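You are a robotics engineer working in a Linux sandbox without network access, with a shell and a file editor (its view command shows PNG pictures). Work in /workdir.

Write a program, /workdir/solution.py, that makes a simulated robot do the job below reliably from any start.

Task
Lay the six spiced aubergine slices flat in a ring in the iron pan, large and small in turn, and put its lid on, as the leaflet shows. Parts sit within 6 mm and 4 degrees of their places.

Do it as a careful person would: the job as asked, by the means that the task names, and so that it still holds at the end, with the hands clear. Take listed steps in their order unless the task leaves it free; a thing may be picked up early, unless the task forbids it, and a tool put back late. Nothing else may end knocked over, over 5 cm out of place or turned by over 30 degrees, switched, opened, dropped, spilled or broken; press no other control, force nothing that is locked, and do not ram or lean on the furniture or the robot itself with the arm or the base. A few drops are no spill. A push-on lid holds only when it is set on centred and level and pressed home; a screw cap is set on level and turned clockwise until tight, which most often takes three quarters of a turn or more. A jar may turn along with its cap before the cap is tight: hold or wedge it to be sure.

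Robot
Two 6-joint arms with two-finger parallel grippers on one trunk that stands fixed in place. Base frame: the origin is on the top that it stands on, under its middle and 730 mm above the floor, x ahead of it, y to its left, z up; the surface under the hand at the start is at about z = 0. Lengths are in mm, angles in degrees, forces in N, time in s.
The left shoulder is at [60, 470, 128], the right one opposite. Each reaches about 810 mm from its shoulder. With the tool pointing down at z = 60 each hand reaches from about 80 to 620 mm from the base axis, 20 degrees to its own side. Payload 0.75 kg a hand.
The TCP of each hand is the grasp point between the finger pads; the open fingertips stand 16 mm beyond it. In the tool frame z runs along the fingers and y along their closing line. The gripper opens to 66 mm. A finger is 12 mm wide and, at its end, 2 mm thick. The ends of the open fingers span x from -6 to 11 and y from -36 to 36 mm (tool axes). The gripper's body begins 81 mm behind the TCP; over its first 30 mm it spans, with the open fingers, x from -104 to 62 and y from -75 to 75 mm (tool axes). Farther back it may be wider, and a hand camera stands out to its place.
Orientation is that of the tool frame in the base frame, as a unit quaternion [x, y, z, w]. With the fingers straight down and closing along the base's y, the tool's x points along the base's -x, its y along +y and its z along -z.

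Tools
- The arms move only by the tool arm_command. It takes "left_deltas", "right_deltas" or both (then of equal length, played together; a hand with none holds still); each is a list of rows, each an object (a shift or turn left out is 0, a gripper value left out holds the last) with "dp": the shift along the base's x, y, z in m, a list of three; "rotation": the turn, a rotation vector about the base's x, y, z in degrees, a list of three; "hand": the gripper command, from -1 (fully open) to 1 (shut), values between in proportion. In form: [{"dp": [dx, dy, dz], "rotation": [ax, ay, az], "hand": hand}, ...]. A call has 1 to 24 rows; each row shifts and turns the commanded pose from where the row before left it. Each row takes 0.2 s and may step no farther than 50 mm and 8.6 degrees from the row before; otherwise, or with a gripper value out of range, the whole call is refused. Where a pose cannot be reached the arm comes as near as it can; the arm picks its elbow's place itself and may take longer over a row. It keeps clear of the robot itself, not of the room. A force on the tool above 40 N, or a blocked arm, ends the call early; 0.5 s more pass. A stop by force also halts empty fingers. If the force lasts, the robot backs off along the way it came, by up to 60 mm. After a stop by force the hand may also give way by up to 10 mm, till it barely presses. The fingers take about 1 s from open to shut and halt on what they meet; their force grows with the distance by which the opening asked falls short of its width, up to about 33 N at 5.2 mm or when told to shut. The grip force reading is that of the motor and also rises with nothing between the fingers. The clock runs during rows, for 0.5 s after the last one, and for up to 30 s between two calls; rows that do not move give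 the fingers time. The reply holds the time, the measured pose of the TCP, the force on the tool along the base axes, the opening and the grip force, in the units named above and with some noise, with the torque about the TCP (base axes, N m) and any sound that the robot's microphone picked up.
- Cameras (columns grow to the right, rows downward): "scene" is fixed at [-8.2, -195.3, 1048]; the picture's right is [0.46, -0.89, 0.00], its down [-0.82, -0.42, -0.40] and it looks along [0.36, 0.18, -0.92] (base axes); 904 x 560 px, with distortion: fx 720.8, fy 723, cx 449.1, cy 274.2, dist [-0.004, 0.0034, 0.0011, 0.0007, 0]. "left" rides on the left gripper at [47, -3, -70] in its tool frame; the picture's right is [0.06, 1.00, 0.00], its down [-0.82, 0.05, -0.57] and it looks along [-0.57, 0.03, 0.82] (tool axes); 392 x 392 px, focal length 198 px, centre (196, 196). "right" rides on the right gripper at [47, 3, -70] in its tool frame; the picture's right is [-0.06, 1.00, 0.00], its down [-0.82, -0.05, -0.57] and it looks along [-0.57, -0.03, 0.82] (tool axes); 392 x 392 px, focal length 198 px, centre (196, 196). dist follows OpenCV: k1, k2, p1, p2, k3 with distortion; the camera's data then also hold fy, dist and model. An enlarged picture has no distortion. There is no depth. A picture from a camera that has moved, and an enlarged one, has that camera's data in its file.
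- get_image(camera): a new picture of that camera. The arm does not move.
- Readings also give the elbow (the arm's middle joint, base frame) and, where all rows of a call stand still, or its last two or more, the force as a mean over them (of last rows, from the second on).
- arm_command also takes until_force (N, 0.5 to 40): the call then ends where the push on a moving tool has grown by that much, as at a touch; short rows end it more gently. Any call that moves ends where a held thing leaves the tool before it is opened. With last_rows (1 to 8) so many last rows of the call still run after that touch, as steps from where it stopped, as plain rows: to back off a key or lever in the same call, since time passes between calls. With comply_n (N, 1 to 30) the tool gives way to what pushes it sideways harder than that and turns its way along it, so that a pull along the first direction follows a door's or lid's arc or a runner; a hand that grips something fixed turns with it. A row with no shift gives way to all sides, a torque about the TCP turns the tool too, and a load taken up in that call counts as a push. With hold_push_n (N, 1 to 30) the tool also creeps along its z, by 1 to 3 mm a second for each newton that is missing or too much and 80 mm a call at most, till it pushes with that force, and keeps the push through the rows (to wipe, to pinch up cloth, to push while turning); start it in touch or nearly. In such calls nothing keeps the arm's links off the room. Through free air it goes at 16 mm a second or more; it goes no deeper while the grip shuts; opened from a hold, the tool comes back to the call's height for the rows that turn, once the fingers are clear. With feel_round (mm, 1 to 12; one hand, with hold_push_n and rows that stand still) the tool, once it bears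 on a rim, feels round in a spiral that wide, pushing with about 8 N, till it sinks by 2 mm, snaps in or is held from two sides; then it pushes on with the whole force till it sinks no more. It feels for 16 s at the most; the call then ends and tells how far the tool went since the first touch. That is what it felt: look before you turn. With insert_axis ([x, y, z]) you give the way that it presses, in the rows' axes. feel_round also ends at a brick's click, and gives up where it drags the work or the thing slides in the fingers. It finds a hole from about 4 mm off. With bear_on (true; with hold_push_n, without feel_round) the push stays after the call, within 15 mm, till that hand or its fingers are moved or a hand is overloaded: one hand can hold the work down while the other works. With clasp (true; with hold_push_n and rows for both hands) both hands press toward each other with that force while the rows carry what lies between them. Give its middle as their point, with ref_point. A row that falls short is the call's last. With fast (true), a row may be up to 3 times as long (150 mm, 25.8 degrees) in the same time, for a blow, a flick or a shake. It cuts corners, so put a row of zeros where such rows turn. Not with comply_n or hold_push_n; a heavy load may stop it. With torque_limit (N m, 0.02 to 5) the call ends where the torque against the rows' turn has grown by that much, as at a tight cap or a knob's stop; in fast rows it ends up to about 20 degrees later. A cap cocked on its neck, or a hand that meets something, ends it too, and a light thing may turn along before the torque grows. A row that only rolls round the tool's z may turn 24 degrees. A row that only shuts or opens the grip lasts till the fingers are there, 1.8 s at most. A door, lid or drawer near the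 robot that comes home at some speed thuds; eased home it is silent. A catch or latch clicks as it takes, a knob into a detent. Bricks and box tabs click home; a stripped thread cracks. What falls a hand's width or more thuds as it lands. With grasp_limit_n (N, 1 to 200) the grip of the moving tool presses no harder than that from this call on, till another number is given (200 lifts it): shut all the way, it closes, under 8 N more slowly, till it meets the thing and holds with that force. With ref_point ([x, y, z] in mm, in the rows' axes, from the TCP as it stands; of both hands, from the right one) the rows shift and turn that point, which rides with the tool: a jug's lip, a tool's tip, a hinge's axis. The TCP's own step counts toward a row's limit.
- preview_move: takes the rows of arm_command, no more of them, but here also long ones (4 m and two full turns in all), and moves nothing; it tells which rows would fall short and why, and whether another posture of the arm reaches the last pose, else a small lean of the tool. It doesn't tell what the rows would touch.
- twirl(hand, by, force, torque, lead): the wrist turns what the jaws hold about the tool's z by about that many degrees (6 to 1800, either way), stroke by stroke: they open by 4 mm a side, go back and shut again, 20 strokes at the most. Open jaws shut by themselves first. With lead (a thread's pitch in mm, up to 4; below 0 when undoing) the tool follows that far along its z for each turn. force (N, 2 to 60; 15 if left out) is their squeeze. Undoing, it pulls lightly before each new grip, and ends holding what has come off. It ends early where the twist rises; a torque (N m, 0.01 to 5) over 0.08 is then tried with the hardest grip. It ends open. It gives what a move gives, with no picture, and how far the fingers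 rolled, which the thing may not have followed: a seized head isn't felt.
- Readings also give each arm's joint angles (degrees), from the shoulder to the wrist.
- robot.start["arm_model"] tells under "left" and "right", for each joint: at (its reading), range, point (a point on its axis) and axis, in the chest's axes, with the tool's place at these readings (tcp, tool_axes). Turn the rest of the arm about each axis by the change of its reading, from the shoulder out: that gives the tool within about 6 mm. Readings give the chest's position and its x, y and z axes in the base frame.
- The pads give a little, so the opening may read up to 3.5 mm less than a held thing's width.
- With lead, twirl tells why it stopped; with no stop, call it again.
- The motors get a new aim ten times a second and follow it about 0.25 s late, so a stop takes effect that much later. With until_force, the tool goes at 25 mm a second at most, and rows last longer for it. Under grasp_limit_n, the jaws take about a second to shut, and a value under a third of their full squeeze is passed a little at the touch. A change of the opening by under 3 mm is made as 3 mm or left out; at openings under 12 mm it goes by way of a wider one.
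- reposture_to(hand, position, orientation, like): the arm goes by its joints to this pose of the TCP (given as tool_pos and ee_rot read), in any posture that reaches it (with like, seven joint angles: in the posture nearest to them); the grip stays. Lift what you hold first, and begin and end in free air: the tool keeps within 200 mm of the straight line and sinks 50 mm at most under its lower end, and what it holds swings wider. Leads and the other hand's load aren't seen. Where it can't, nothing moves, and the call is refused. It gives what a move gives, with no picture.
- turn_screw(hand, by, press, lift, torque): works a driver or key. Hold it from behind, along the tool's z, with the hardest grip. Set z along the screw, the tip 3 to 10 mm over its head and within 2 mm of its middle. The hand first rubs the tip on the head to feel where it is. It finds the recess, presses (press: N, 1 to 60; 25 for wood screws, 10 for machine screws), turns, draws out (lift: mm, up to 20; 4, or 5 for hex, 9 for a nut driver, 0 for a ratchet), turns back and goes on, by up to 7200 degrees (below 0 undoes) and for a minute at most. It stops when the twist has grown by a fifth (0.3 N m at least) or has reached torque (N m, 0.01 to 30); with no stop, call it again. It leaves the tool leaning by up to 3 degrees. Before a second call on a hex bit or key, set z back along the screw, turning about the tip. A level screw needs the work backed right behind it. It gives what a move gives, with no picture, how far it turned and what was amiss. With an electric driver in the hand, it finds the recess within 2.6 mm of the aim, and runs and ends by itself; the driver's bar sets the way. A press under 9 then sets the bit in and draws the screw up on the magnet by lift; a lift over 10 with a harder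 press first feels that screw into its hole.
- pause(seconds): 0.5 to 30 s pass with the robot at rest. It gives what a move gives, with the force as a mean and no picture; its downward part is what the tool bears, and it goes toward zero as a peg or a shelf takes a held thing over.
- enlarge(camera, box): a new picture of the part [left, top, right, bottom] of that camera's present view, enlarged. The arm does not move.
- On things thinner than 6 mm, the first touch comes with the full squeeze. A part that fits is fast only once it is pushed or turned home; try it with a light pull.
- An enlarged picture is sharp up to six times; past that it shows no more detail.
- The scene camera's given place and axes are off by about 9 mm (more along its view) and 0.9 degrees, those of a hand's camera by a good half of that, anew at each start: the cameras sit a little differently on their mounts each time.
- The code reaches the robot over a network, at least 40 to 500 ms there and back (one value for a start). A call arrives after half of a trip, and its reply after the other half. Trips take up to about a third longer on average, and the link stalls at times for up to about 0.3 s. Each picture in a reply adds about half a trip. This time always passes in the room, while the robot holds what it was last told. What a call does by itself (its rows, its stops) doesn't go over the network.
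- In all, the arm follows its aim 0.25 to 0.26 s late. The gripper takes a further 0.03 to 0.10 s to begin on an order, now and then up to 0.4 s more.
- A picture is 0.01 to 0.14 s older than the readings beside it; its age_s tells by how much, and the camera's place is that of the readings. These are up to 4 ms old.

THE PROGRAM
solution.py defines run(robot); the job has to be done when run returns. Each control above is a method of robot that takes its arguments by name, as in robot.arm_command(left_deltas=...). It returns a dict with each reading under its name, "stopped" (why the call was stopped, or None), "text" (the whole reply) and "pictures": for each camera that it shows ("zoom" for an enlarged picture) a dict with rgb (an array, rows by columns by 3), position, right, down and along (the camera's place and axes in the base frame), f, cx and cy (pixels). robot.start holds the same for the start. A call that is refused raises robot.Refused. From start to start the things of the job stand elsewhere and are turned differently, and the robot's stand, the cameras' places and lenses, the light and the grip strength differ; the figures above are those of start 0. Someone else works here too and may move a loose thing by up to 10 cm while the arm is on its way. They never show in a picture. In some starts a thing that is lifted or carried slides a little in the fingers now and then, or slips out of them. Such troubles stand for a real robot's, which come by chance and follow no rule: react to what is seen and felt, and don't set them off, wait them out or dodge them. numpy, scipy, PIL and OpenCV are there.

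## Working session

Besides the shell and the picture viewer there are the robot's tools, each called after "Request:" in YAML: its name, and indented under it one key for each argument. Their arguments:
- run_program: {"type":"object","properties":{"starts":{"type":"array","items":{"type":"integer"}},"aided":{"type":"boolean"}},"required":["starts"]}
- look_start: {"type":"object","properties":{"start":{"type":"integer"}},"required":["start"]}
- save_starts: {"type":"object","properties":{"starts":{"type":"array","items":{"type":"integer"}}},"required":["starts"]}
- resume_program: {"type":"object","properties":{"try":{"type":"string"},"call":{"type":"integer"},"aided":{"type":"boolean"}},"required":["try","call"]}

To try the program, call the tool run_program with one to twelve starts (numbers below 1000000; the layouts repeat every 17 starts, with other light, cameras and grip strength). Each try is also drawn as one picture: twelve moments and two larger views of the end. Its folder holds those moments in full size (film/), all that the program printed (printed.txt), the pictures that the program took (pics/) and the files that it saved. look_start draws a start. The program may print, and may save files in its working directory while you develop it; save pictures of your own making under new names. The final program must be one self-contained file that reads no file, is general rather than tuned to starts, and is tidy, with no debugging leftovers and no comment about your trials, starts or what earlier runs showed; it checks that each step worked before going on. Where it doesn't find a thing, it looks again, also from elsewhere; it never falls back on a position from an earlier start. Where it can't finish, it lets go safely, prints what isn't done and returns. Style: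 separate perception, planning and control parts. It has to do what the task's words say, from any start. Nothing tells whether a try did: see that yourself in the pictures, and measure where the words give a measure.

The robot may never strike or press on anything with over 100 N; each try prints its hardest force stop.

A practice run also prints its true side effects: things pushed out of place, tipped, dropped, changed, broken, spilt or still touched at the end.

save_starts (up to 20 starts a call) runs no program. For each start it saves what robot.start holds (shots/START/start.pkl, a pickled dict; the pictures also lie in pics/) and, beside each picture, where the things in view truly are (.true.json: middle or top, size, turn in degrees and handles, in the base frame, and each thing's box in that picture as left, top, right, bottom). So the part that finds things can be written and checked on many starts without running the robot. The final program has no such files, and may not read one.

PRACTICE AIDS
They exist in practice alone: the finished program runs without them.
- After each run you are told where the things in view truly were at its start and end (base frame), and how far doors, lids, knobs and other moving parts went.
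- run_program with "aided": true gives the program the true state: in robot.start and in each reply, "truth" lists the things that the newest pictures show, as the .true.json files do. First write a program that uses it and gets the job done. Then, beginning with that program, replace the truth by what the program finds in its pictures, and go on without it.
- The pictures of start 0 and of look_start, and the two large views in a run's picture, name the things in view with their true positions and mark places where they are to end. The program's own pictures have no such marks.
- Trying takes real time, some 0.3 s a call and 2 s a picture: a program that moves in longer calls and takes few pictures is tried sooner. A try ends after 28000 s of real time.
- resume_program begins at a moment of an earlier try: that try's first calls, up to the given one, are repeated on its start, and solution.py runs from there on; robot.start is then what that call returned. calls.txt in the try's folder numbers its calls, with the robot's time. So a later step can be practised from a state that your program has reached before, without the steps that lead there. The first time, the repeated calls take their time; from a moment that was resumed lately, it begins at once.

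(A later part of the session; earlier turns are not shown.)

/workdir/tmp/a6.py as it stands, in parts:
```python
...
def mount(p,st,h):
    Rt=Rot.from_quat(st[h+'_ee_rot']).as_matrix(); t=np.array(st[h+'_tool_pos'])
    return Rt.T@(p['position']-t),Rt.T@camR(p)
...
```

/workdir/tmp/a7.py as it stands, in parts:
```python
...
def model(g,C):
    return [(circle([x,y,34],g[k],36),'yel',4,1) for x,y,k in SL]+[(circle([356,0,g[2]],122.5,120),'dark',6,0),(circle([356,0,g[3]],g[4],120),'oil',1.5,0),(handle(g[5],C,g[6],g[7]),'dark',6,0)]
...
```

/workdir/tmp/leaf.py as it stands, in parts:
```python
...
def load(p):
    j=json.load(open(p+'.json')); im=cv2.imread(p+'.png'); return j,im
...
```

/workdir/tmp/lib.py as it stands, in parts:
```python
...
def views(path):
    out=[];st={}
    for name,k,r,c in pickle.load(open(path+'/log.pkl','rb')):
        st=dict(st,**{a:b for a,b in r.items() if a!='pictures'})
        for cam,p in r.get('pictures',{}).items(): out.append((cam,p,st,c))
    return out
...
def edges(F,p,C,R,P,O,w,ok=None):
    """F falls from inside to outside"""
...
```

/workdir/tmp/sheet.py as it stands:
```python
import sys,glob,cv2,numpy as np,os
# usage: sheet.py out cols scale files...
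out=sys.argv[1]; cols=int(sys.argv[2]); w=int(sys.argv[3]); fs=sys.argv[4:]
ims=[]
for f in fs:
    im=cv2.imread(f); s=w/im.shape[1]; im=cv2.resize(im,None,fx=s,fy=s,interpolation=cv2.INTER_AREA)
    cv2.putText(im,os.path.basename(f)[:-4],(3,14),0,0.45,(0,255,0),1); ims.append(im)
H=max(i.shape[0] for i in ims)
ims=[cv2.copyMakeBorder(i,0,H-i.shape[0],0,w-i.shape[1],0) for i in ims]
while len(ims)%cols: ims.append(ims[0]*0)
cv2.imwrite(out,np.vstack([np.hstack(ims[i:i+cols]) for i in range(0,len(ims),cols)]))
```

```bash
cd /workdir; ls runs/007_start2 runs/007_start2/pics; ls shots/0 shots/0/pics; cat shots/0/pics/*scene.true.json | head -c 3000; python3 tmp/sheet.py tmp/s.png 4 392 runs/007_start2/pics/*right.png runs/007_start5/pics/*right.png
```

```text
runs/007_start2:
calls.txt
film
film.png
log.pkl
pics
printed.txt
solution.py

runs/007_start2/pics:
000_left.json
000_left.png
000_right.json
000_right.png
000_scene.json
000_scene.png
001_zoom.json
001_zoom.png
003_right.json
003_right.png
006_right.json
006_right.png
008_right.json
008_right.png
010_right.json
010_right.png
013_right.json
013_right.png
015_right.json
015_right.png
016_zoom.json
016_zoom.png
shots/0:
pics
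start.pkl

shots/0/pics:
000_left.json
000_left.png
000_left.true.json
000_right.json
000_right.png
000_right.true.json
000_scene.json
000_scene.png
000_scene.true.json
{"time_s": 0.0, "things": [{"name": "iron pan", "centre": [343.0, 22.0, 37.0], "size": [245.0, 313.0, 50.0], "yaw": -88.0, "tilt": 0, "foot_top_z": [12.0, 62.0], "box": [345, 200, 508, 384]}, {"name": "large spiced slice", "centre": [242.0, 316.0, 25.0], "size": [55.0, 55.0, 18.0], "yaw": -88.0, "tilt": 0, "foot_top_z": [16.0, 34.0], "box": [212, 252, 250, 288]}, {"name": "small spiced slice", "centre": [244.0, 233.0, 25.0], "size": [44.0, 43.0, 18.0], "yaw": -18.0, "tilt": 0, "foot_top_z": [16.0, 34.0], "box": [261, 276, 293, 307]}, {"name": "large spiced slice", "centre": [332.0, 235.0, 25.0], "size": [55.0, 55.0, 18.0], "yaw": 52.0, "tilt": 0, "foot_top_z": [16.0, 34.0], "box": [287, 226, 324, 263]}, {"name": "small spiced slice", "centre": [418.0, 322.0, 25.0], "size": [44.0, 43.0, 18.0], "yaw": 122.0, "tilt": 0, "foot_top_z": [16.0, 34.0], "box": [273, 168, 302, 195]}, {"name": "large spiced slice", "centre": [420.0, 237.0, 25.0], "size": [55.0, 55.0, 18.0], "yaw": -168.0, "tilt": 0, "foot_top_z": [16.0, 34.0], "box": [315, 184, 350, 217]}, {"name": "small spiced slice", "centre": [330.0, 319.0, 25.0], "size": [44.0, 43.0, 18.0], "yaw": -98.0, "tilt": 0, "foot_top_z": [16.0, 34.0], "box": [245, 210, 275, 239]}, {"name": "domed pan lid", "centre": [349.0, -279.0, 43.0], "size": [251.0, 251.0, 62.0], "yaw": -162.0, "tilt": 0, "foot_top_z": [12.0, 74.0], "box": [526, 298, 698, 465]}, {"name": "slice tray", "centre": [331.0, 277.0, 18.0], "size": [190.0, 290.0, 12.0], "yaw": -88.0, "tilt": 0, "foot_top_z": [12.0, 24.0], "box": [187, 147, 374, 335]}, {"name": "red towel", "centre": [271.0, 478.0, 25.0], "corners":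 [[184.0, 438.0, 13.0], [388.0, 419.0, 1.0], [350.0, 538.0, 5.0], [188.0, 535.0, 5.0]], "top_z": 76.0, "own_corners": [[364.0, 406.0, 1.0], [257.0, 498.0, 1.0], [221.0, 412.0, 1.0], [352.0, 522.0, 1.0]], "lies_open": 0.21, "box": [99, 169, 232, 273]}, {"name": "white styling board", "centre": [339.0, 2.0, 6.0], "size": [780.0, 380.0, 12.0], "yaw": -88.0, "tilt": 0, "foot_top_z": [0.0, 12.0], "box": [158, 125, 718, 538]}]}
```

View /workdir/start0/pics/000_scene.png

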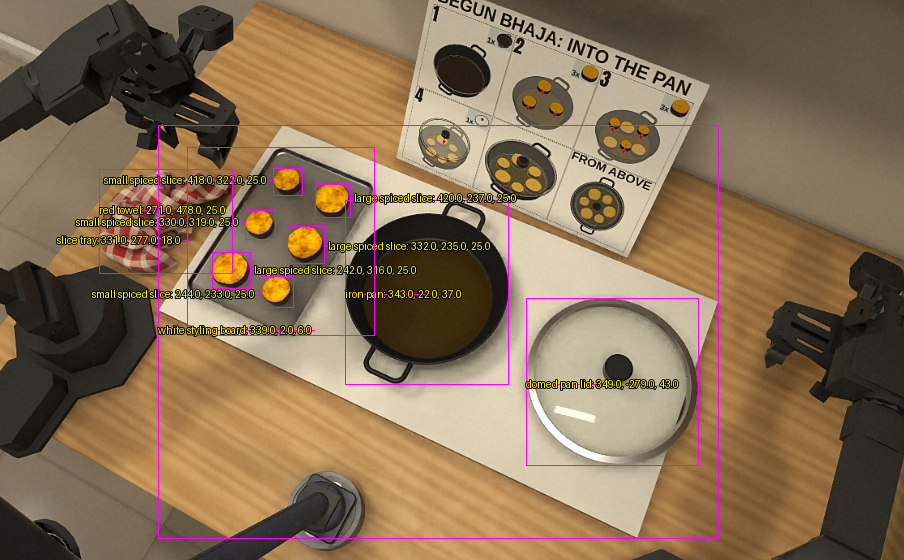

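View /workdir/tmp/s.png

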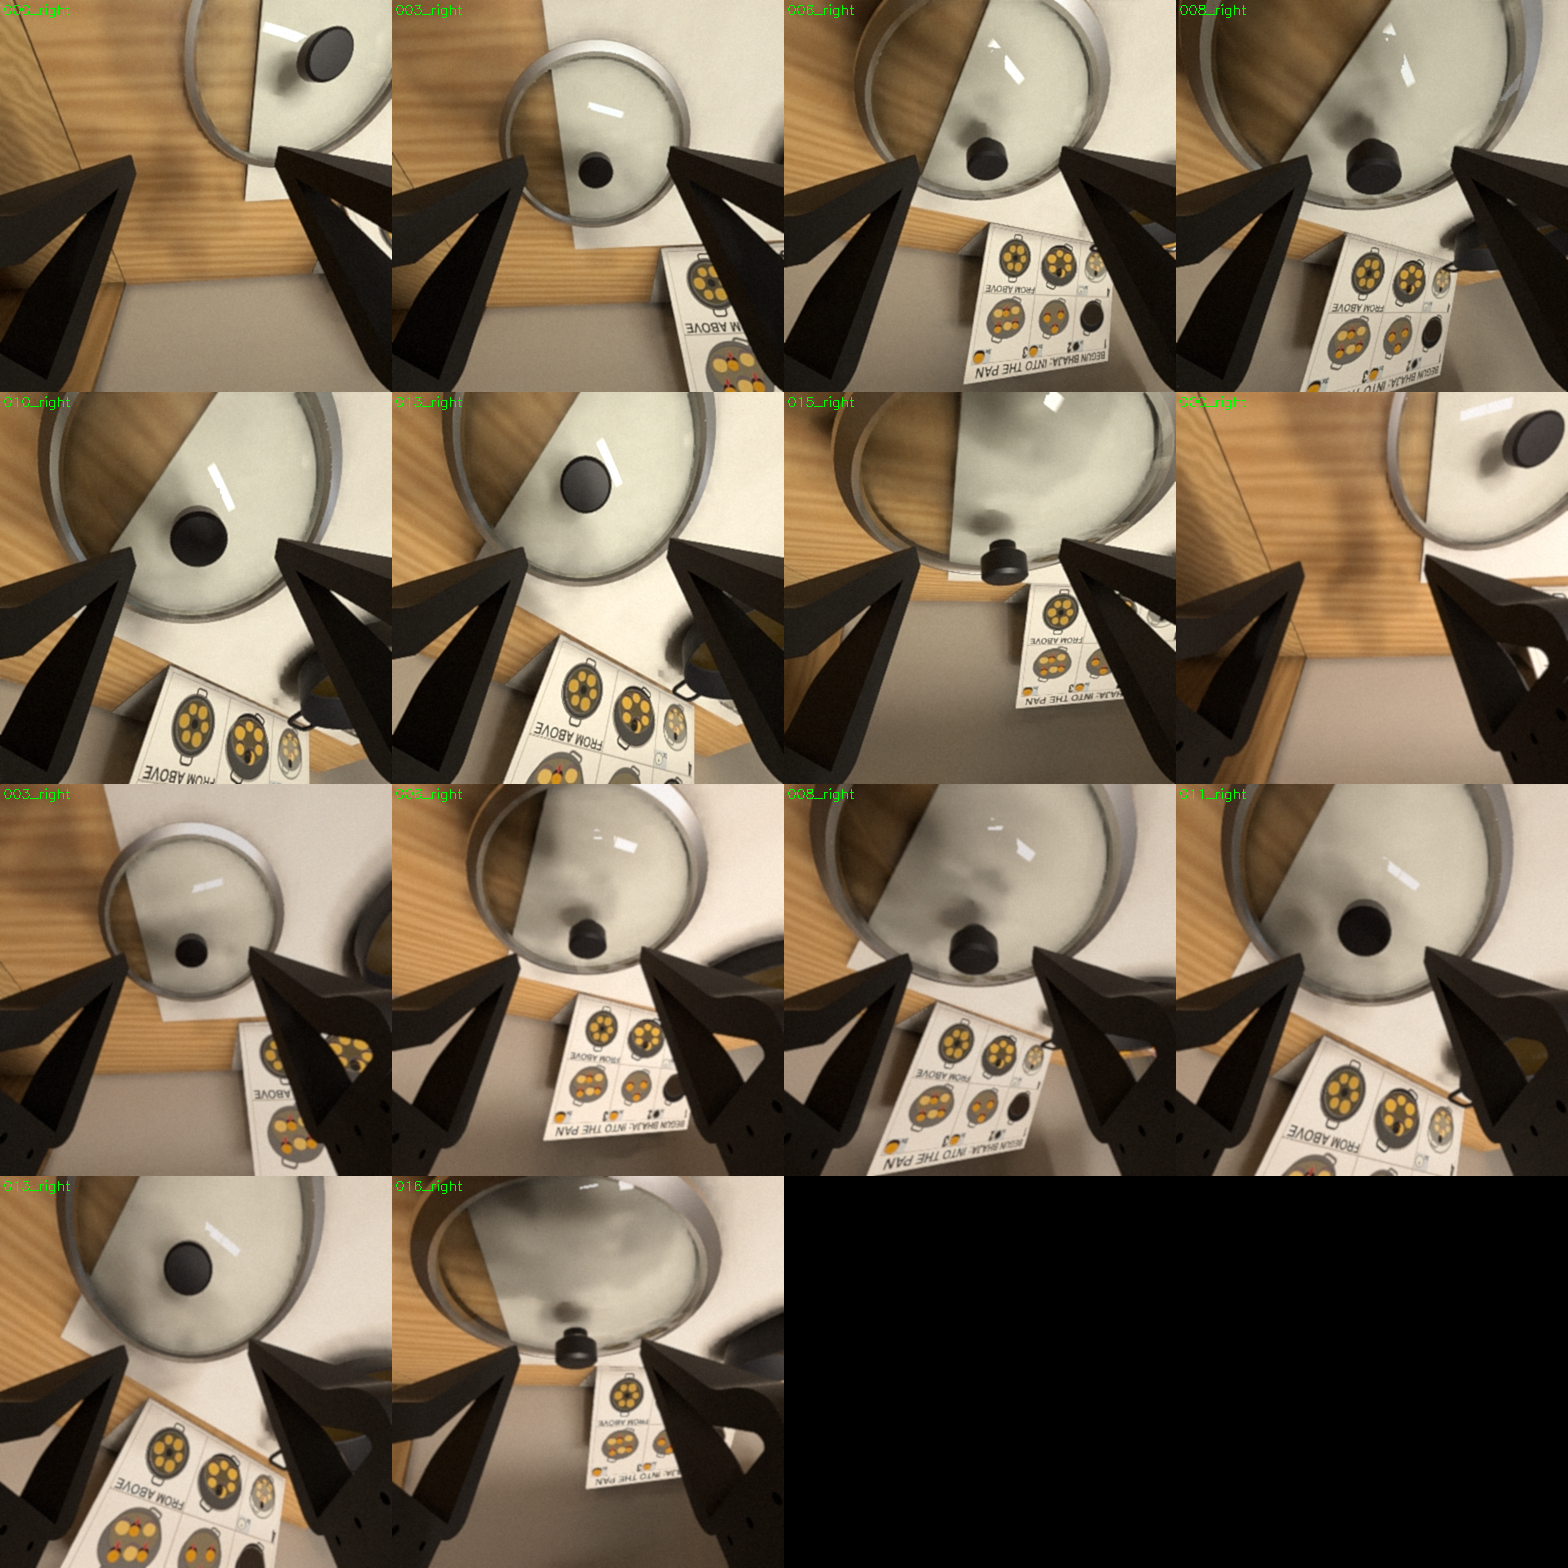

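```bash
cd /workdir; python3 - <<'E'
import pickle,numpy as np
d=pickle.load(open('shots/0/start.pkl','rb'))
print({k:(v if k not in('pictures','text','arm_model') else '..') for k,v in d.items()})
print(d['arm_model'])
for s in range(17):
    d=pickle.load(open(f'shots/{s}/start.pkl','rb'))
    print(s,[ (h,d['pictures'][h]['rgb'].shape,round(d['pictures'][h]['f'],1),d['pictures'][h].get('dist')) for h in('left','right')],d['chest position'],d['left_tool_pos'],d['right_tool_pos'])
for r in ('004_start0','005_start4','005_start15','006_start15','007_start5'):
    try:
        L=pickle.load(open(f'runs/{r}/log.pkl','rb'))
    except Exception as e: print(r,e); continue
    print(r,len(L),[x[2]['stopped'] for x in L if x[2].get('stopped')])
print([x[2]['text'] for x in L if x[2].get('stopped')])
E
```

```text
{'stopped': None, 'text': '..', 'time_s': 0.0, 'left_tool_pos': [288.6, 304.1, 315.6], 'left_ee_rot': [0.001, 1.0, 0.005, -0.007], 'left_wrist_force': [0.8, 0.2, 0.7], 'left_moment': [-0.04, -0.02, -0.03], 'left_width': 66.0, 'left_gripper_force': 0.0, 'left_joint angles': [36.0, -11.7, 0.0, 86.0, 0.0, 106.8, 35.8], 'left_elbow': [57.9, 471.9, 433.9], 'right_tool_pos': [394.5, -469.6, 202.2], 'right_ee_rot': [-0.003, 1.0, -0.001, -0.01], 'right_wrist_force': [-0.6, 0.1, -0.2], 'right_moment': [-0.02, -0.03, -0.02], 'right_width': 66.0, 'right_gripper_force': 0.0, 'right_joint angles': [0.1, -3.7, 0.0, 99.3, -0.1, 85.5, -0.3], 'right_elbow': [100.0, -470.1, 431.2], 'chest position': [-0.0, 0.1, 128.1], 'chest axes': [[1.0, 0.0, 0.0], [0.0, 1.0, 0.0], [0.0, 0.0, 1.0]], 'pictures': '..', 'arm_model': '..'}
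{'left': {'at': [35.97, -11.72, 0.0, 86.0, 0.02, 106.76, 35.83], 'range': [[-175.0, 175.0], [-104.0, 70.0], [0.0, 0.0], [2.0, 178.0], [-175.0, 175.0], [-105.0, 126.0], [-175.0, 175.0]], 'point': [[60.0, 470.0, -48.0], [60.0, 470.0, 0.0], [60.0, 470.0, 0.0], [57.9, 471.5, 305.9], [213.7, 358.5, 360.1], [291.6, 301.9, 387.2], [290.0, 303.0, 282.5]], 'axis': [[0.0, 0.0, -1.0], [0.5874, 0.8093, 0.0], [0.0, 0.0, 0.0], [0.5874, 0.8093, 0.0], [-0.779, 0.5654, -0.271], [0.5875, 0.8092, -0.0003], [0.0148, -0.0104, 0.9998]], 'slides': [False, False, False, False, False, False, False], 'tcp': [288.7, 304.0, 187.5], 'tool_axes': [[-0.9999, 0.0018, 0.014], [0.0019, 0.9999, 0.0104], [-0.014, 0.0104, -0.9998]]}, 'right': {'at': [0.15, -3.73, 0.0, 99.35, -0.11, 85.54, -0.33], 'range': [[-175.0, 175.0], [-104.0, 70.0], [0.0, 0.0], [2.0, 178.0], [-175.0, 175.0], [-105.0, 126.0], [-175.0, 175.0]], 'point': [[60.0, -470.0, -48.0], [60.0, -470.0, 0.0], [60.0, -470.0, 0.0], [99.9, -469.9, 303.3], [299.0, -469.4, 283.7], [398.5, -469.1, 273.9], [396.4, -469.3, 169.2]], 'axis': [[0.0, 0.0, 1.0], [-0.0026, 1.0, 0.0], [0.0, 0.0, 0.0], [-0.0026, 1.0, 0.0], [0.9952, 0.0026, -0.098], [-0.0028, 1.0, -0.0019], [-0.0202, -0.002, -0.9998]], 'slides': [False, False, False, False, False, False, False], 'tcp': [394.5, -469.5, 74.2], 'tool_axes': [[-0.9998, -0.0077, 0.0195], [-0.0078, 1.0, -0.0018], [-0.0195, -0.002, -0.9998]]}}
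0 [('left', (392, 392, 3), 197.6, None), ('right', (392, 392, 3), 197.6, None)] [-0.0, 0.1, 128.1] [288.6, 304.1, 315.6] [394.5, -469.6, 202.2]
1 [('left', (392, 392, 3), 197.6, None), ('right', (392, 392, 3), 197.6, None)] [0.0, -0.1, 128.0] [332.0, 377.3, 336.2] [394.4, -470.0, 202.1]
2 [('left', (392, 392, 3), 197.6, None), ('right', (392, 392, 3), 197.6, None)] [-0.1, 0.0, 127.9] [299.2, 387.3, 302.2] [394.6, -469.8, 202.1]
3 [('left', (392, 392, 3), 197.6, None), ('right', (392, 392, 3), 197.6, None)] [0.1, -0.1, 128.0] [315.6, 462.8, 299.6] [394.9, -470.4, 202.4]
4 [('left', (392, 392, 3), 197.6, None), ('right', (392, 392, 3), 197.6, None)] [0.1, -0.0, 128.1] [334.7, 332.4, 264.3] [394.5, -469.7, 201.8]
5 [('left', (392, 392, 3), 197.6, None), ('right', (392, 392, 3), 197.6, None)] [-0.1, -0.0, 127.9] [325.8, 412.1, 306.9] [394.9, -470.0, 202.2]
6 [('left', (392, 392, 3), 197.6, None), ('right', (392, 392, 3), 197.6, None)] [-0.0, 0.2, 128.1] [281.1, 311.0, 343.4] [286.8, -12.4, 228.7]
7 [('left', (392, 392, 3), 197.6, None), ('right', (392, 392, 3), 197.6, None)] [0.1, 0.0, 127.9] [392.3, 435.7, 271.0] [394.6, -469.8, 202.1]
8 [('left', (392, 392, 3), 197.6, None), ('right', (392, 392, 3), 197.6, None)] [-0.2, 0.1, 128.0] [299.7, 349.0, 330.0] [394.8, -469.5, 202.2]
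9 [('left', (392, 392, 3), 197.6, None), ('right', (392, 392, 3), 197.6, None)] [-0.2, -0.1, 127.9] [359.2, 304.7, 257.3] [287.2, -9.1, 227.2]
10 [('left', (392, 392, 3), 197.6, None), ('right', (392, 392, 3), 197.6, None)] [0.1, 0.0, 128.1] [264.4, 325.3, 320.5] [394.6, -469.6, 202.3]
11 [('left', (392, 392, 3), 197.6, None), ('right', (392, 392, 3), 197.6, None)] [0.2, -0.0, 127.9] [289.6, 303.1, 330.2] [394.7, -469.0, 202.2]
12 [('left', (392, 392, 3), 197.6, None), ('right', (392, 392, 3), 197.6, None)] [0.1, -0.0, 128.0] [333.0, 469.7, 293.3] [394.6, -469.4, 202.1]
13 [('left', (392, 392, 3), 197.6, None), ('right', (392, 392, 3), 197.6, None)] [-0.0, -0.1, 128.0] [298.9, 293.5, 310.4] [394.1, -469.8, 202.4]
14 [('left', (392, 392, 3), 197.6, None), ('right', (392, 392, 3), 197.6, None)] [0.1, 0.0, 127.9] [337.5, 331.0, 253.8] [394.6, -468.8, 202.1]
15 [('left', (392, 392, 3), 197.6, None), ('right', (392, 392, 3), 197.6, None)] [-0.1, 0.2, 128.1] [313.4, 401.3, 293.2] [394.6, -470.1, 202.2]
16 [('left', (392, 392, 3), 197.6, None), ('right', (392, 392, 3), 197.6, None)] [-0.1, 0.0, 127.9] [362.1, 351.8, 297.4] [394.8, -469.6, 202.0]
004_start0 29 []
005_start4 65 []
005_start15 65 []
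006_start15 43 []
007_start5 16 ['stopped in row 10 (right hand): the arm was blocked (upper arm on something outside); the commanded pose is now the measured one']
["time_s: 19.1\nleft_tool_pos: [325.8, 412.1, 307.1]\nleft_ee_rot: [-0.001, 1.0, 0.0, -0.008]\nleft_wrist_force: [-0.3, -0.2, 0.0]\nleft_mean force: [-0.92, -1.14, 0.53]\nleft_moment: [0.04, -0.01, 0.0]\nleft_width: 66.1\nleft_gripper_force: 0.0\nleft_joint angles: [12.2, -14.2, 0.0, 90.1, 0.2, 105.1, 12.3]\nleft_elbow: [44.1, 472.8, 433.0]\nright_tool_pos: [270.0, -346.8, 102.4]\nright_ee_rot: [-0.121, 0.941, 0.037, 0.314]\nright_wrist_force: [-0.2, 0.1, -2.4]\nright_mean force: [1.23, 0.96, 1.8]\nright_moment: [-0.01, -0.01, -0.06]\nright_width: 66.1\nright_gripper_force: 0.0\nright_joint angles: [45.1, -36.6, 0.0, 154.9, -33.8, 33.8, 54.2]\nright_elbow: [-33.0, -563.0, 403.9]\nright joints allow a turn about the tool's z of: [120.0, -230.0]\nthe right upper arm leant on something, up to 39 N\nchest position: [-0.1, -0.0, 127.9]\nchest axes: [[1.0, 0.0, 0.0], [0.0, 1.0, -0.0002], [0.0, 0.0002, 1.0]]\nhardest press of base, trunk or arm so far: 39 N\nstops so far: 1\nstopped in row 10 (right hand): the arm was blocked (upper arm on something outside); the commanded pose is now the measured one"]
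```

```bash
mkdir -p /workdir/src && cd /workdir/src && cat > p1.py <<'E'
"""Lay six aubergine slices in a ring in the iron pan and put the lid on.

The arms' own readings are off by millimetres and degrees, so every picture of
a hand camera refines one estimate of both the things' poses and the arms'
errors. Moves are planned and carried out in that estimate.

Lengths are in mm. Poses are 4 x 4 matrices in the base frame. Angles are in
radians unless they are multiplied by DEG.
"""
from collections import namedtuple

import cv2
import numpy as np
from scipy.ndimage import gaussian_filter1d, map_coordinates
from scipy.spatial.transform import Rotation

DEG = np.pi / 180
UP = np.array([0.0, 0.0, 1.0])
SIDES = {"left": 1, "right": -1}
BOARD_TOP = 12.0
FULL_OPENING = 66.0


class Trouble(Exception):
    """A step did not work out."""


# ---------------------------------------------------------------------------
# Geometry and kinematics
# ---------------------------------------------------------------------------

def spin(vector):
    """The rotation matrix of a rotation vector."""
    return cv2.Rodrigues(np.array(vector, float))[0]


def spin_vector(matrix):
    return Rotation.from_matrix(matrix).as_rotvec()


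def frame(position, axes=np.eye(3)):
    pose = np.eye(4)
    pose[:3, :3], pose[:3, 3] = axes, position
    return pose


def transform(pose, points):
    return np.asarray(points) @ pose[:3, :3].T + pose[:3, 3]


def inverse(pose):
    return frame(-pose[:3, 3] @ pose[:3, :3], pose[:3, :3].T)


def raised(pose, height):
    return frame(height * UP) @ pose


def gap_between(start, end):
    """The shift and the rotation vector that lead from one pose to another."""
    return end[:3, 3] - start[:3, 3], spin_vector(end[:3, :3] @ start[:3, :3].T)


def norm(vectors):
    return np.linalg.norm(vectors, axis=-1)


def unit(vectors):
    return vectors / np.maximum(norm(vectors), 1e-9)[..., None]


def nearest_rotation(columns):
    u, _, vt = np.linalg.svd(np.transpose(columns))
    return u @ vt


def spokes(count):
    """Level unit vectors, evenly spread round the vertical."""
    angles = np.arange(count) * 2 * np.pi / count
    return np.stack([np.cos(angles), np.sin(angles), np.zeros(count)], axis=1)


def tool_axes(heading, lean):
    """Fingers down, leaning toward the heading and closing level, across it."""
    return spin(heading * UP) @ spin([0, np.pi - lean, 0])


class Chain:
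    """Forward and inverse kinematics of one arm."""

    def __init__(self, model, chest):
        self.moving = [j for j, (low, high) in enumerate(model["range"]) if high > low]
        self.home = np.array(model["at"])[self.moving] * DEG
        self.limits = np.array(model["range"])[self.moving] * DEG
        self.axes = unit(np.array(model["axis"])[self.moving])
        self.points = np.array(model["point"])[self.moving] + chest
        self.tool = frame(np.add(model["tcp"], chest), nearest_rotation(model["tool_axes"]))
        self.shoulder = self.points[1]

    def links(self, joints):
        """The tool's pose, each joint's axis and a point on each axis."""
        turn, shift = np.eye(3), np.zeros(3)
        axes, points = np.empty((6, 3)), np.empty((6, 3))
        for j, angle in enumerate(joints - self.home):
            axes[j], points[j] = turn @ self.axes[j], turn @ self.points[j] + shift
            turn = turn @ spin(self.axes[j] * angle)
            shift = points[j] - turn @ self.points[j]
        return frame(shift, turn) @ self.tool, axes, points

    def pose(self, joints):
        return self.links(joints)[0]

    def solve(self, pose, seed):
        """The joint angles near the seed that give the pose, or None."""
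        joints = np.array(seed, float)
        for _ in range(30):
            tool, axes, points = self.links(joints)
            shift, turn = gap_between(tool, pose)
            error = np.r_[shift, 200 * turn]
            if norm(error) < 0.02:
                within = (joints > self.limits[:, 0]) & (joints < self.limits[:, 1])
                return joints if within.all() else None
            jacobian = np.hstack([np.cross(axes, tool[:3, 3] - points), 200 * axes]).T
            step = np.linalg.solve(jacobian.T @ jacobian + 10 * np.eye(6), jacobian.T @ error)
            joints += step * min(1.0, 0.4 / np.abs(step).max())
        return None


E
cat > p2.py <<'E'
# ---------------------------------------------------------------------------
# Perception: the shapes of the things
# ---------------------------------------------------------------------------

# A stretch of visible edge in a thing's own frame. The picture's layer of that
# name falls off along `outward`; `rough` is how far (mm) the real edge strays.
Outline = namedtuple("Outline", "layer points tangents outward rough")


def circle(layer, radius, height, count, rough, keep=slice(None)):
    outward = spokes(count)[keep]
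    return Outline(layer, outward * radius + height * UP, np.cross(UP, outward), outward, rough)


def cylinder_distance(points, radius, bottom, top):
    """The signed distance of points from a cylinder round the z axis."""
    radial = norm(points[..., :2]) - radius
    axial = np.maximum(bottom - points[..., 2], points[..., 2] - top)
    outside = np.hypot(np.maximum(radial, 0), np.maximum(axial, 0))
    return outside + np.minimum(np.maximum(radial, axial), 0)


class Thing:
    """Something whose pose is estimated.

    Its seven parameters are x, y, z, two tilts, the yaw and how much wider
    than its nominal outline it is.
    """

    # How far it may shift or turn unnoticed between two pictures.
    WANDER = np.array([0.15, 0.15, 0.02, 0, 0, 0, 0])

    def __init__(self):
        self.in_view = False
        self.held_by = None
        self.frozen_tool = None

    @staticmethod
    def pose_at(params):
        return frame(params[:3], spin([params[3], params[4], 0]) @ spin(params[5] * UP))

    @staticmethod
    def params_at(pose, wider):
        normal = pose[:3, 2]
        tilt = unit(np.cross(UP, normal)) * np.arccos(np.clip(normal[2], -1, 1))
        yaw = spin_vector(spin(tilt).T @ pose[:3, :3])[2]
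        return np.r_[pose[:3, 3], tilt[:2], yaw, wider]


class Slice(Thing):
    """An aubergine slice; its origin is its middle."""

    HALF_HEIGHT = 9.0
    RADIUS = {"large": 27.4, "small": 21.6}

    def __init__(self, size):
        super().__init__()
        self.size = size
        self.radius = self.RADIUS[size]

    def outlines(self, eye):
        return [circle("yellow", self.radius, self.HALF_HEIGHT, 40, 1.2)]

    def distance(self, points):
        return cylinder_distance(points, self.radius + 0.5, -self.HALF_HEIGHT, self.HALF_HEIGHT)


class Pan(Thing):
    """The iron pan; its origin is the middle of its floor, its handles lie along y."""

    FLOOR = BOARD_TOP + 3.0
    FLOOR_RADIUS, RIM_RADIUS, RIM_HEIGHT, DEPTH = 98.7, 122.5, 45.7, 47.0
    WALL_SLOPE = 24 * DEG
    HANDLE_REACH, HANDLE_HALF_WIDTH, HANDLE_HEIGHT, HANDLE_TUBE = 152.2, 29.9, 38.7, 4.0

    def __init__(self):
        super().__init__()
        self.handles_found = False

    def outlines(self, eye):
        outward = spokes(120)
        sight = unit(eye - outward * self.FLOOR_RADIUS)
        wall = UP * np.sin(self.WALL_SLOPE) - outward * np.cos(self.WALL_SLOPE)
        inside_shows = (sight * wall).sum(axis=1) > 0.05
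        lines = [circle("dark", self.RIM_RADIUS, self.RIM_HEIGHT, 120, 0.5, inside_shows),
                 circle("oil", self.FLOOR_RADIUS, 0.2, 120, 0.8, inside_shows)]
        return lines + [self.handle_outline(eye)] * self.handles_found

    def handle_outline(self, eye):
        legs = [(x * self.HANDLE_HALF_WIDTH, y) for x in (-1, 1) for y in (129, 133, 137)]
        bar = [(x, self.HANDLE_REACH) for x in np.linspace(-16, 16, 5)]
        middles = np.array([(x, end * y, self.HANDLE_HEIGHT)
                            for end in (-1, 1) for x, y in legs + bar])
        tangents = np.array(([(0.0, 1, 0)] * len(legs) + [(1.0, 0, 0)] * len(bar)) * 2)
        across = unit(np.cross(tangents, middles - eye))
        outward = np.vstack([across, -across])
        points = np.tile(middles, (2, 1)) + self.HANDLE_TUBE * outward
        return Outline("dark", points, np.tile(tangents, (2, 1)), outward, 0.3)

    def distance(self, points):
        radial, height = norm(points[..., :2]), points[..., 2]
        to_wall = ((self.FLOOR_RADIUS - radial) * np.cos(self.WALL_SLOPE)
                   + height * np.sin(self.WALL_SLOPE))
        body = np.maximum(cylinder_distance(points, self.RIM_RADIUS, -3, self.DEPTH), to_wall)
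        beyond = np.abs(points - [0, 0, self.HANDLE_HEIGHT]) - self.HANDLE_TUBE
        beyond -= [self.HANDLE_HALF_WIDTH, self.HANDLE_REACH, 0]
        handles = np.maximum(norm(np.maximum(beyond, 0)), self.RIM_RADIUS - 3 - radial)
        return np.minimum(body, handles)


class Lid(Thing):
    """The glass lid; its origin is the middle of the underside of its steel flange."""

    LIP = 9.0
    OUTER_RADIUS, OUTER_HEIGHT, INNER_RADIUS, INNER_HEIGHT = 125.3, 1.0, 114.0, 4.0
    KNOB_RADIUS, KNOB_BOTTOM, KNOB_TOP = 20.0, 32.0, 53.0

    def outlines(self, eye):
        side_shows = spokes(48) @ eye > self.KNOB_RADIUS
        return [circle("steel", self.OUTER_RADIUS, self.OUTER_HEIGHT, 90, 0.8),
                circle("steel", self.INNER_RADIUS, self.INNER_HEIGHT, 90, 0.8),
                circle("dark", self.KNOB_RADIUS, self.KNOB_TOP - 2, 48, 0.4, ~side_shows),
                circle("dark", self.KNOB_RADIUS, self.KNOB_BOTTOM, 48, 0.6, side_shows)]

    def distance(self, points):
        knob = cylinder_distance(points, self.KNOB_RADIUS, self.KNOB_BOTTOM - 10, self.KNOB_TOP)
        ring = cylinder_distance(points, self.OUTER_RADIUS, -self.LIP, self.INNER_HEIGHT)
        return np.minimum(knob, np.maximum(ring, self.INNER_RADIUS - 2 - norm(points[..., :2])))


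class Fingers(Thing):
    """The two fingers at some opening, in tool axes about a given origin."""

    # One finger's outline as its camera sees it; y counts from the pad's face.
    CORNERS = np.array([[19.0, 24.8, -37.3], [8.03, 2.01, 16], [8.03, 0, 16], [-1.68, 0, 16],
                        [-21.1, 5.34, -38], [-22, 20, -50], [10, 40, -40]])

    def __init__(self, opening, origin):
        super().__init__()
        self.corners = [(self.CORNERS + [0, opening / 2, 0]) * [1, side, 1] - origin
                        for side in (-1, 1)]

    def outlines(self, eye):
        lines = []
        for corners, side in zip(self.corners, (-1, 1)):
            for first, shares in ((0, np.linspace(0.31, 0.96, 24)), (2, np.linspace(0.25, 0.75, 5)),
                                  (3, np.linspace(0.05, 0.9, 24))):
                along = corners[first + 1] - corners[first]
                points = corners[first] + np.outer(shares, along)
                outward = unit(np.cross(points - eye, along)) * side
                lines.append(Outline("dark", points, np.tile(unit(along), (len(shares), 1)),
                                     outward, 0.0))
        return lines


# ---------------------------------------------------------------------------
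# Perception: measuring in pictures
# ---------------------------------------------------------------------------

class Picture:
    """One picture of a hand camera, split into layers that bring out edges."""

    LEAST_CONTRAST = {"yellow": 3.0, "dark": 3.0, "oil": 1.5, "steel": 3.0}

    def __init__(self, shot):
        self.focal = np.array([shot["f"], shot.get("fy", shot["f"])])
        self.centre = np.array([shot["cx"], shot["cy"]])
        self.read_camera = frame(shot["position"], nearest_rotation(
            [shot["right"], shot["down"], shot["along"]]))
        red, green, blue = cv2.split(np.asarray(shot["rgb"], np.float32))
        warm = (red + green) / 2
        self.grey = (red + green + blue) / 3
        self.yellowness = np.maximum(warm - blue, 0)
        self.chroma = cv2.GaussianBlur((warm - blue) / (warm + blue + 10), (0, 0), 1)
        self.layers = {"yellow": 8 * np.sqrt(self.yellowness), "oil": 100 * self.chroma,
                       "dark": -16 * np.sqrt(self.grey + 4), "steel": 16 * np.sqrt(self.grey + 4)}
        self.free = np.ones(self.grey.shape, np.float32)
        self.free[[0, -1]] = self.free[:, [0, -1]] = 0

    def project(self, camera, points):
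        local = transform(inverse(camera), points)
        pixels = self.centre + self.focal * local[..., :2] / np.maximum(local[..., 2:], 1)
        return np.where(local[..., 2:] > 1, pixels, -1e4)

    def cast(self, camera, pixels, height):
        """Where the rays through some pixels meet a level plane."""
        flat = (pixels - self.centre) / self.focal
        rays = np.concatenate([flat, np.ones_like(flat[..., :1])], axis=-1) @ camera[:3, :3].T
        return camera[:3, 3] + rays * (height - camera[2, 3]) / np.minimum(rays[..., 2:], -1e-3)

    @staticmethod
    def sample(layer, pixels):
        where = [pixels[..., 1] - 0.5, pixels[..., 0] - 0.5]
        return map_coordinates(layer, where, order=1, mode="nearest")

    def shows(self, pixels):
        return self.sample(self.free, pixels) > 0.99

    def cover(self, polygon, margin=4):
        """Mark a part of the picture as hidden."""
        polygon = np.round(polygon).astype(np.int32)
        cv2.fillPoly(self.free, [polygon], 0)
        cv2.polylines(self.free, [polygon], True, 0, 2 * margin)

    def find_edges(self, layer, pixels, normals, window):
        """The best edge along each normal, and whether it is a clear one."""
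        offsets = np.arange(-window - 2, window + 2.01, 0.5)
        track = pixels[:, None] + offsets[:, None] * normals[:, None]
        slope = -2 * gaussian_filter1d(self.sample(self.layers[layer], track), 1.6, order=1)
        slope = (np.abs(slope) if layer == "steel" else slope) * self.shows(track)
        slope, offsets = slope[:, 3:-3], offsets[3:-3]
        nearness = np.exp(-0.5 * (offsets / window) ** 2)
        best, rows = (slope * nearness)[:, 1:-1].argmax(axis=1) + 1, np.arange(len(pixels))
        before, peak, after = (slope[rows, best + k] for k in (-1, 0, 1))
        fine = 0.5 * (before - after) / np.minimum(before - 2 * peak + after, -1e-6)
        marks = pixels + (offsets[best] + 0.5 * np.clip(fine, -1, 1))[:, None] * normals
        return marks, (peak > self.LEAST_CONTRAST[layer]) & (np.abs(fine) < 1) & (before * after > 0)


class Sighting:
    """The edges of one thing in one picture, and the parameters that fit them."""

    def __init__(self, picture, camera, thing, guess, spread, hidden=None):
        self.picture, self.camera, self.thing = picture, camera, thing
        self.params, self.seen, self.match = np.array(guess, float), 0.0, 0.0
        stiffness = np.linalg.inv(spread)
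        for window in self.windows(spread):
            if not self.measure(window, hidden):
                return
            for _ in range(2):
                errors, slopes = self.weighted(self.camera, self.params, max(2.0, window / 2))
                self.params -= np.linalg.solve(
                    slopes.T @ slopes + stiffness,
                    slopes.T @ errors + stiffness @ (self.params - guess))
        self.clear &= np.abs(self.residuals(camera, self.params)[0]) < 1.2 * self.noise
        self.seen, self.match = len(self.clear) / self.total, self.clear.mean()

    def windows(self, spread):
        """Search widths in pixels, from what the uncertainty calls for down to the finest."""
        scale = self.picture.focal[0] / max(norm(self.params[:3] - self.camera[:3, 3]), 90)
        widest = 2.5 * scale * np.sqrt(np.diag(spread)[:3].max())
        return [5.0 * k for k in (4, 3, 2) if widest > 5 * (k - 1)] + [6.0, 4.0, 3.0]

    def measure(self, window, hidden):
        picture, pose = self.picture, Thing.pose_at(self.params)
        view = inverse(pose) @ self.camera
        parts, self.total = [], 0
        for line in self.thing.outlines(view[:3, 3]):
            self.total += len(line.points)
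            points = line.points + self.params[6] * line.outward
            pixels = picture.project(view, points)
            keep = picture.shows(pixels)
            if hidden and keep.any():
                keep[keep] = ~hidden(transform(pose, points[keep]))
            if not keep.any():
                continue
            points, pixels, outward = points[keep], pixels[keep], line.outward[keep]
            along = picture.project(view, points + 0.1 * line.tangents[keep]) - pixels
            away = picture.project(view, points + 0.1 * outward) - pixels
            normals = unit(along[:, ::-1] * [1, -1])
            normals *= np.sign((normals * away).sum(axis=1))[:, None]
            marks, clear = picture.find_edges(line.layer, pixels, normals, window)
            noise = np.hypot(1.0, line.rough * picture.focal[0] / norm(points - view[:3, 3]))
            parts.append((line.points[keep], outward, marks, normals, noise, clear))
        if sum(len(part[0]) for part in parts) < 8:
            return False
        self.points, self.outward, self.marks, self.normals, self.noise, self.clear = map(
            np.concatenate, zip(*parts))
        return True

    def residuals(self, camera, params):
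        """Each edge's distance (pixels) from the outline and its slope by the parameters."""
        pose = Thing.pose_at(params)
        points = transform(pose, self.points + params[6] * self.outward)
        errors = ((self.picture.project(camera, points) - self.marks) * self.normals).sum(axis=1)
        local = transform(inverse(camera), points)
        lateral = self.normals * self.picture.focal / local[:, 2:]
        deep = -(lateral * local[:, :2]).sum(axis=1) / local[:, 2]
        by_shift = np.c_[lateral, deep] @ camera[:3, :3].T
        by_turn = np.cross(points - params[:3], by_shift)
        by_width = (by_shift * (self.outward @ pose[:3, :3].T)).sum(axis=1)
        return errors, np.c_[by_shift, by_turn, by_width]

    def weighted(self, camera, params, tolerance):
        errors, slopes = self.residuals(camera, params)
        weights = self.clear / self.noise / np.hypot(1, errors / self.noise / tolerance)
        return errors * weights, slopes * weights[:, None]


def blob_borders(picture, layer, levels, least_area):
    """The unhidden border pixels of all regions where a layer tops each level."""
    for level in levels:
        mask = ((layer > level) & (picture.free > 0)).astype(np.uint8)
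        for contour in cv2.findContours(mask, cv2.RETR_LIST, cv2.CHAIN_APPROX_NONE)[0]:
            if cv2.contourArea(contour, True) < -least_area:
                pixels = contour[:, 0] + 0.5
                beside = pixels[:, None] + [(2, 0), (-2, 0), (0, 2), (0, -2)]
                pixels = pixels[picture.shows(beside).all(axis=1)]
                if len(pixels) >= 20:
                    yield pixels


def fit_circle(points):
    """Centre and radius of a level circle through most of the points, and their scatter."""
    weights, design = np.ones(len(points)), np.c_[2 * points[:, :2], np.ones(len(points))]
    for _ in range(4):
        centre = np.linalg.lstsq(design * weights[:, None],
                                 (points[:, :2] ** 2).sum(axis=1) * weights, rcond=None)[0][:2]
        radii = norm(points[:, :2] - centre)
        radius = np.median(radii)
        weights = 1 / (1 + ((radii - radius) / 2) ** 2)
    return centre, radius, np.percentile(np.abs(radii - radius), 80)


def find_discs(picture, camera, layer, levels, height, smallest, largest):
    """Round blobs at some height as (centre, radius), the roundest first."""
    found = []
    for pixels in blob_borders(picture, layer, levels, 100):
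        points = picture.cast(camera, pixels, height)
        centre, radius, scatter = fit_circle(points)
        bearings = np.arctan2(*(points[:, :2] - centre).T)
        arc = np.count_nonzero(np.histogram(bearings, 24, (-np.pi, np.pi))[0]) / 24
        if smallest < radius < largest and scatter < 0.13 * radius and arc > 0.45:
            found.append((scatter / radius / arc, np.r_[centre, height], radius))
    discs = []
    for _, centre, radius in sorted(found, key=lambda disc: disc[0]):
        if all(norm(centre - other) > radius for other, _ in discs):
            discs.append((centre, radius))
    return discs


def find_slices(picture, camera, height):
    """The slices in a picture as (middle, size), given the height of their middles."""
    layer = cv2.GaussianBlur(picture.yellowness, (0, 0), 1)
    levels, top = (50, 62, 76, 92, 110, 130), height + Slice.HALF_HEIGHT
    found = []
    for centre, radius in find_discs(picture, camera, layer, levels, top, 17, 34):
        face = picture.project(camera, centre + 0.6 * radius * spokes(16))
        face = face[picture.shows(face)]
        if len(face) and np.median(picture.sample(picture.chroma, face)) > 0.45:
            size = min(Slice.RADIUS, key=lambda name: abs(Slice.RADIUS[name] - radius))
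            found.append((centre - Slice.HALF_HEIGHT * UP, size))
    return found


def find_lids(picture, camera, height):
    """Places where the lid may be, going by dark blobs of its knob's size."""
    layer = -cv2.GaussianBlur(picture.grey, (0, 0), 1)
    knob = Lid.KNOB_TOP - 6
    discs = find_discs(picture, camera, layer, (-20, -30, -45, -65, -90, -120), height + knob, 15, 28)
    return [centre - knob * UP for centre, _ in discs[:4]]


def find_pans(picture, camera):
    """Places where the pan may be: a dark ring with brighter ground round it."""
    cell, height = 4.0, Pan.FLOOR + Pan.RIM_HEIGHT
    steps = np.arange(-130, 131) * cell
    ground = np.stack(np.broadcast_arrays(steps + camera[0, 3], (steps + camera[1, 3])[:, None],
                                          height), axis=-1)
    pixels = picture.project(camera, ground)
    valid = picture.shows(pixels).astype(np.float32)
    light = np.log(picture.sample(picture.grey, pixels) + 10) * valid
    radii = np.hypot(*np.mgrid[-45:46, -45:46]) * cell / Pan.RIM_RADIUS

    def band(inner, outer):
        kernel = ((radii > inner) & (radii < outer)).astype(np.float32)
        count = cv2.filter2D(valid, -1, kernel, borderType=cv2.BORDER_CONSTANT)
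        total = cv2.filter2D(light, -1, kernel, borderType=cv2.BORDER_CONSTANT)
        return total / np.maximum(count, 1), count / kernel.sum()

    places = []
    for scale in (1.0, 0.93, 1.08):
        wall, wall_share = band(0.82 * scale, 0.98 * scale)
        round_it, round_share = band(1.02 * scale, 1.2 * scale)
        score = (round_it - wall) * np.minimum(np.minimum(wall_share, round_share), 0.5)
        if score.max() > 0.2:
            places.append((score.max(), ground.reshape(-1, 3)[score.argmax()]))
    return [place - Pan.RIM_HEIGHT * UP for _, place in sorted(places, key=lambda p: -p[0])]


def find_handles(picture, camera, centre, near):
    """The pan's yaw, of its two alike the one nearer to a given yaw, or None."""
    pan, scores = Pan(), []
    yaws = near + np.arange(-90, 90, 1.0) * DEG
    for yaw in yaws:
        view = inverse(frame(centre, spin(yaw * UP))) @ camera
        line = pan.handle_outline(view[:3, 3])
        inner, outer = (picture.project(view, line.points + k * line.outward) for k in (-3.5, 3.5))
        step = picture.sample(picture.layers["dark"], inner) - picture.sample(
            picture.layers["dark"], outer)
        step = (step * picture.shows(inner) * picture.shows(outer)).reshape(2, -1)
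        scores.append(np.clip(step.min(axis=0) / 40, -0.5, 1).sum())
    scores = gaussian_filter1d(np.array(scores), 1.5, mode="wrap")
    return yaws[scores.argmax()] if scores.max() > 5 else None


E
cat > p3.py <<'E'
# ---------------------------------------------------------------------------
# Perception: one estimate of the things and of the arms' errors
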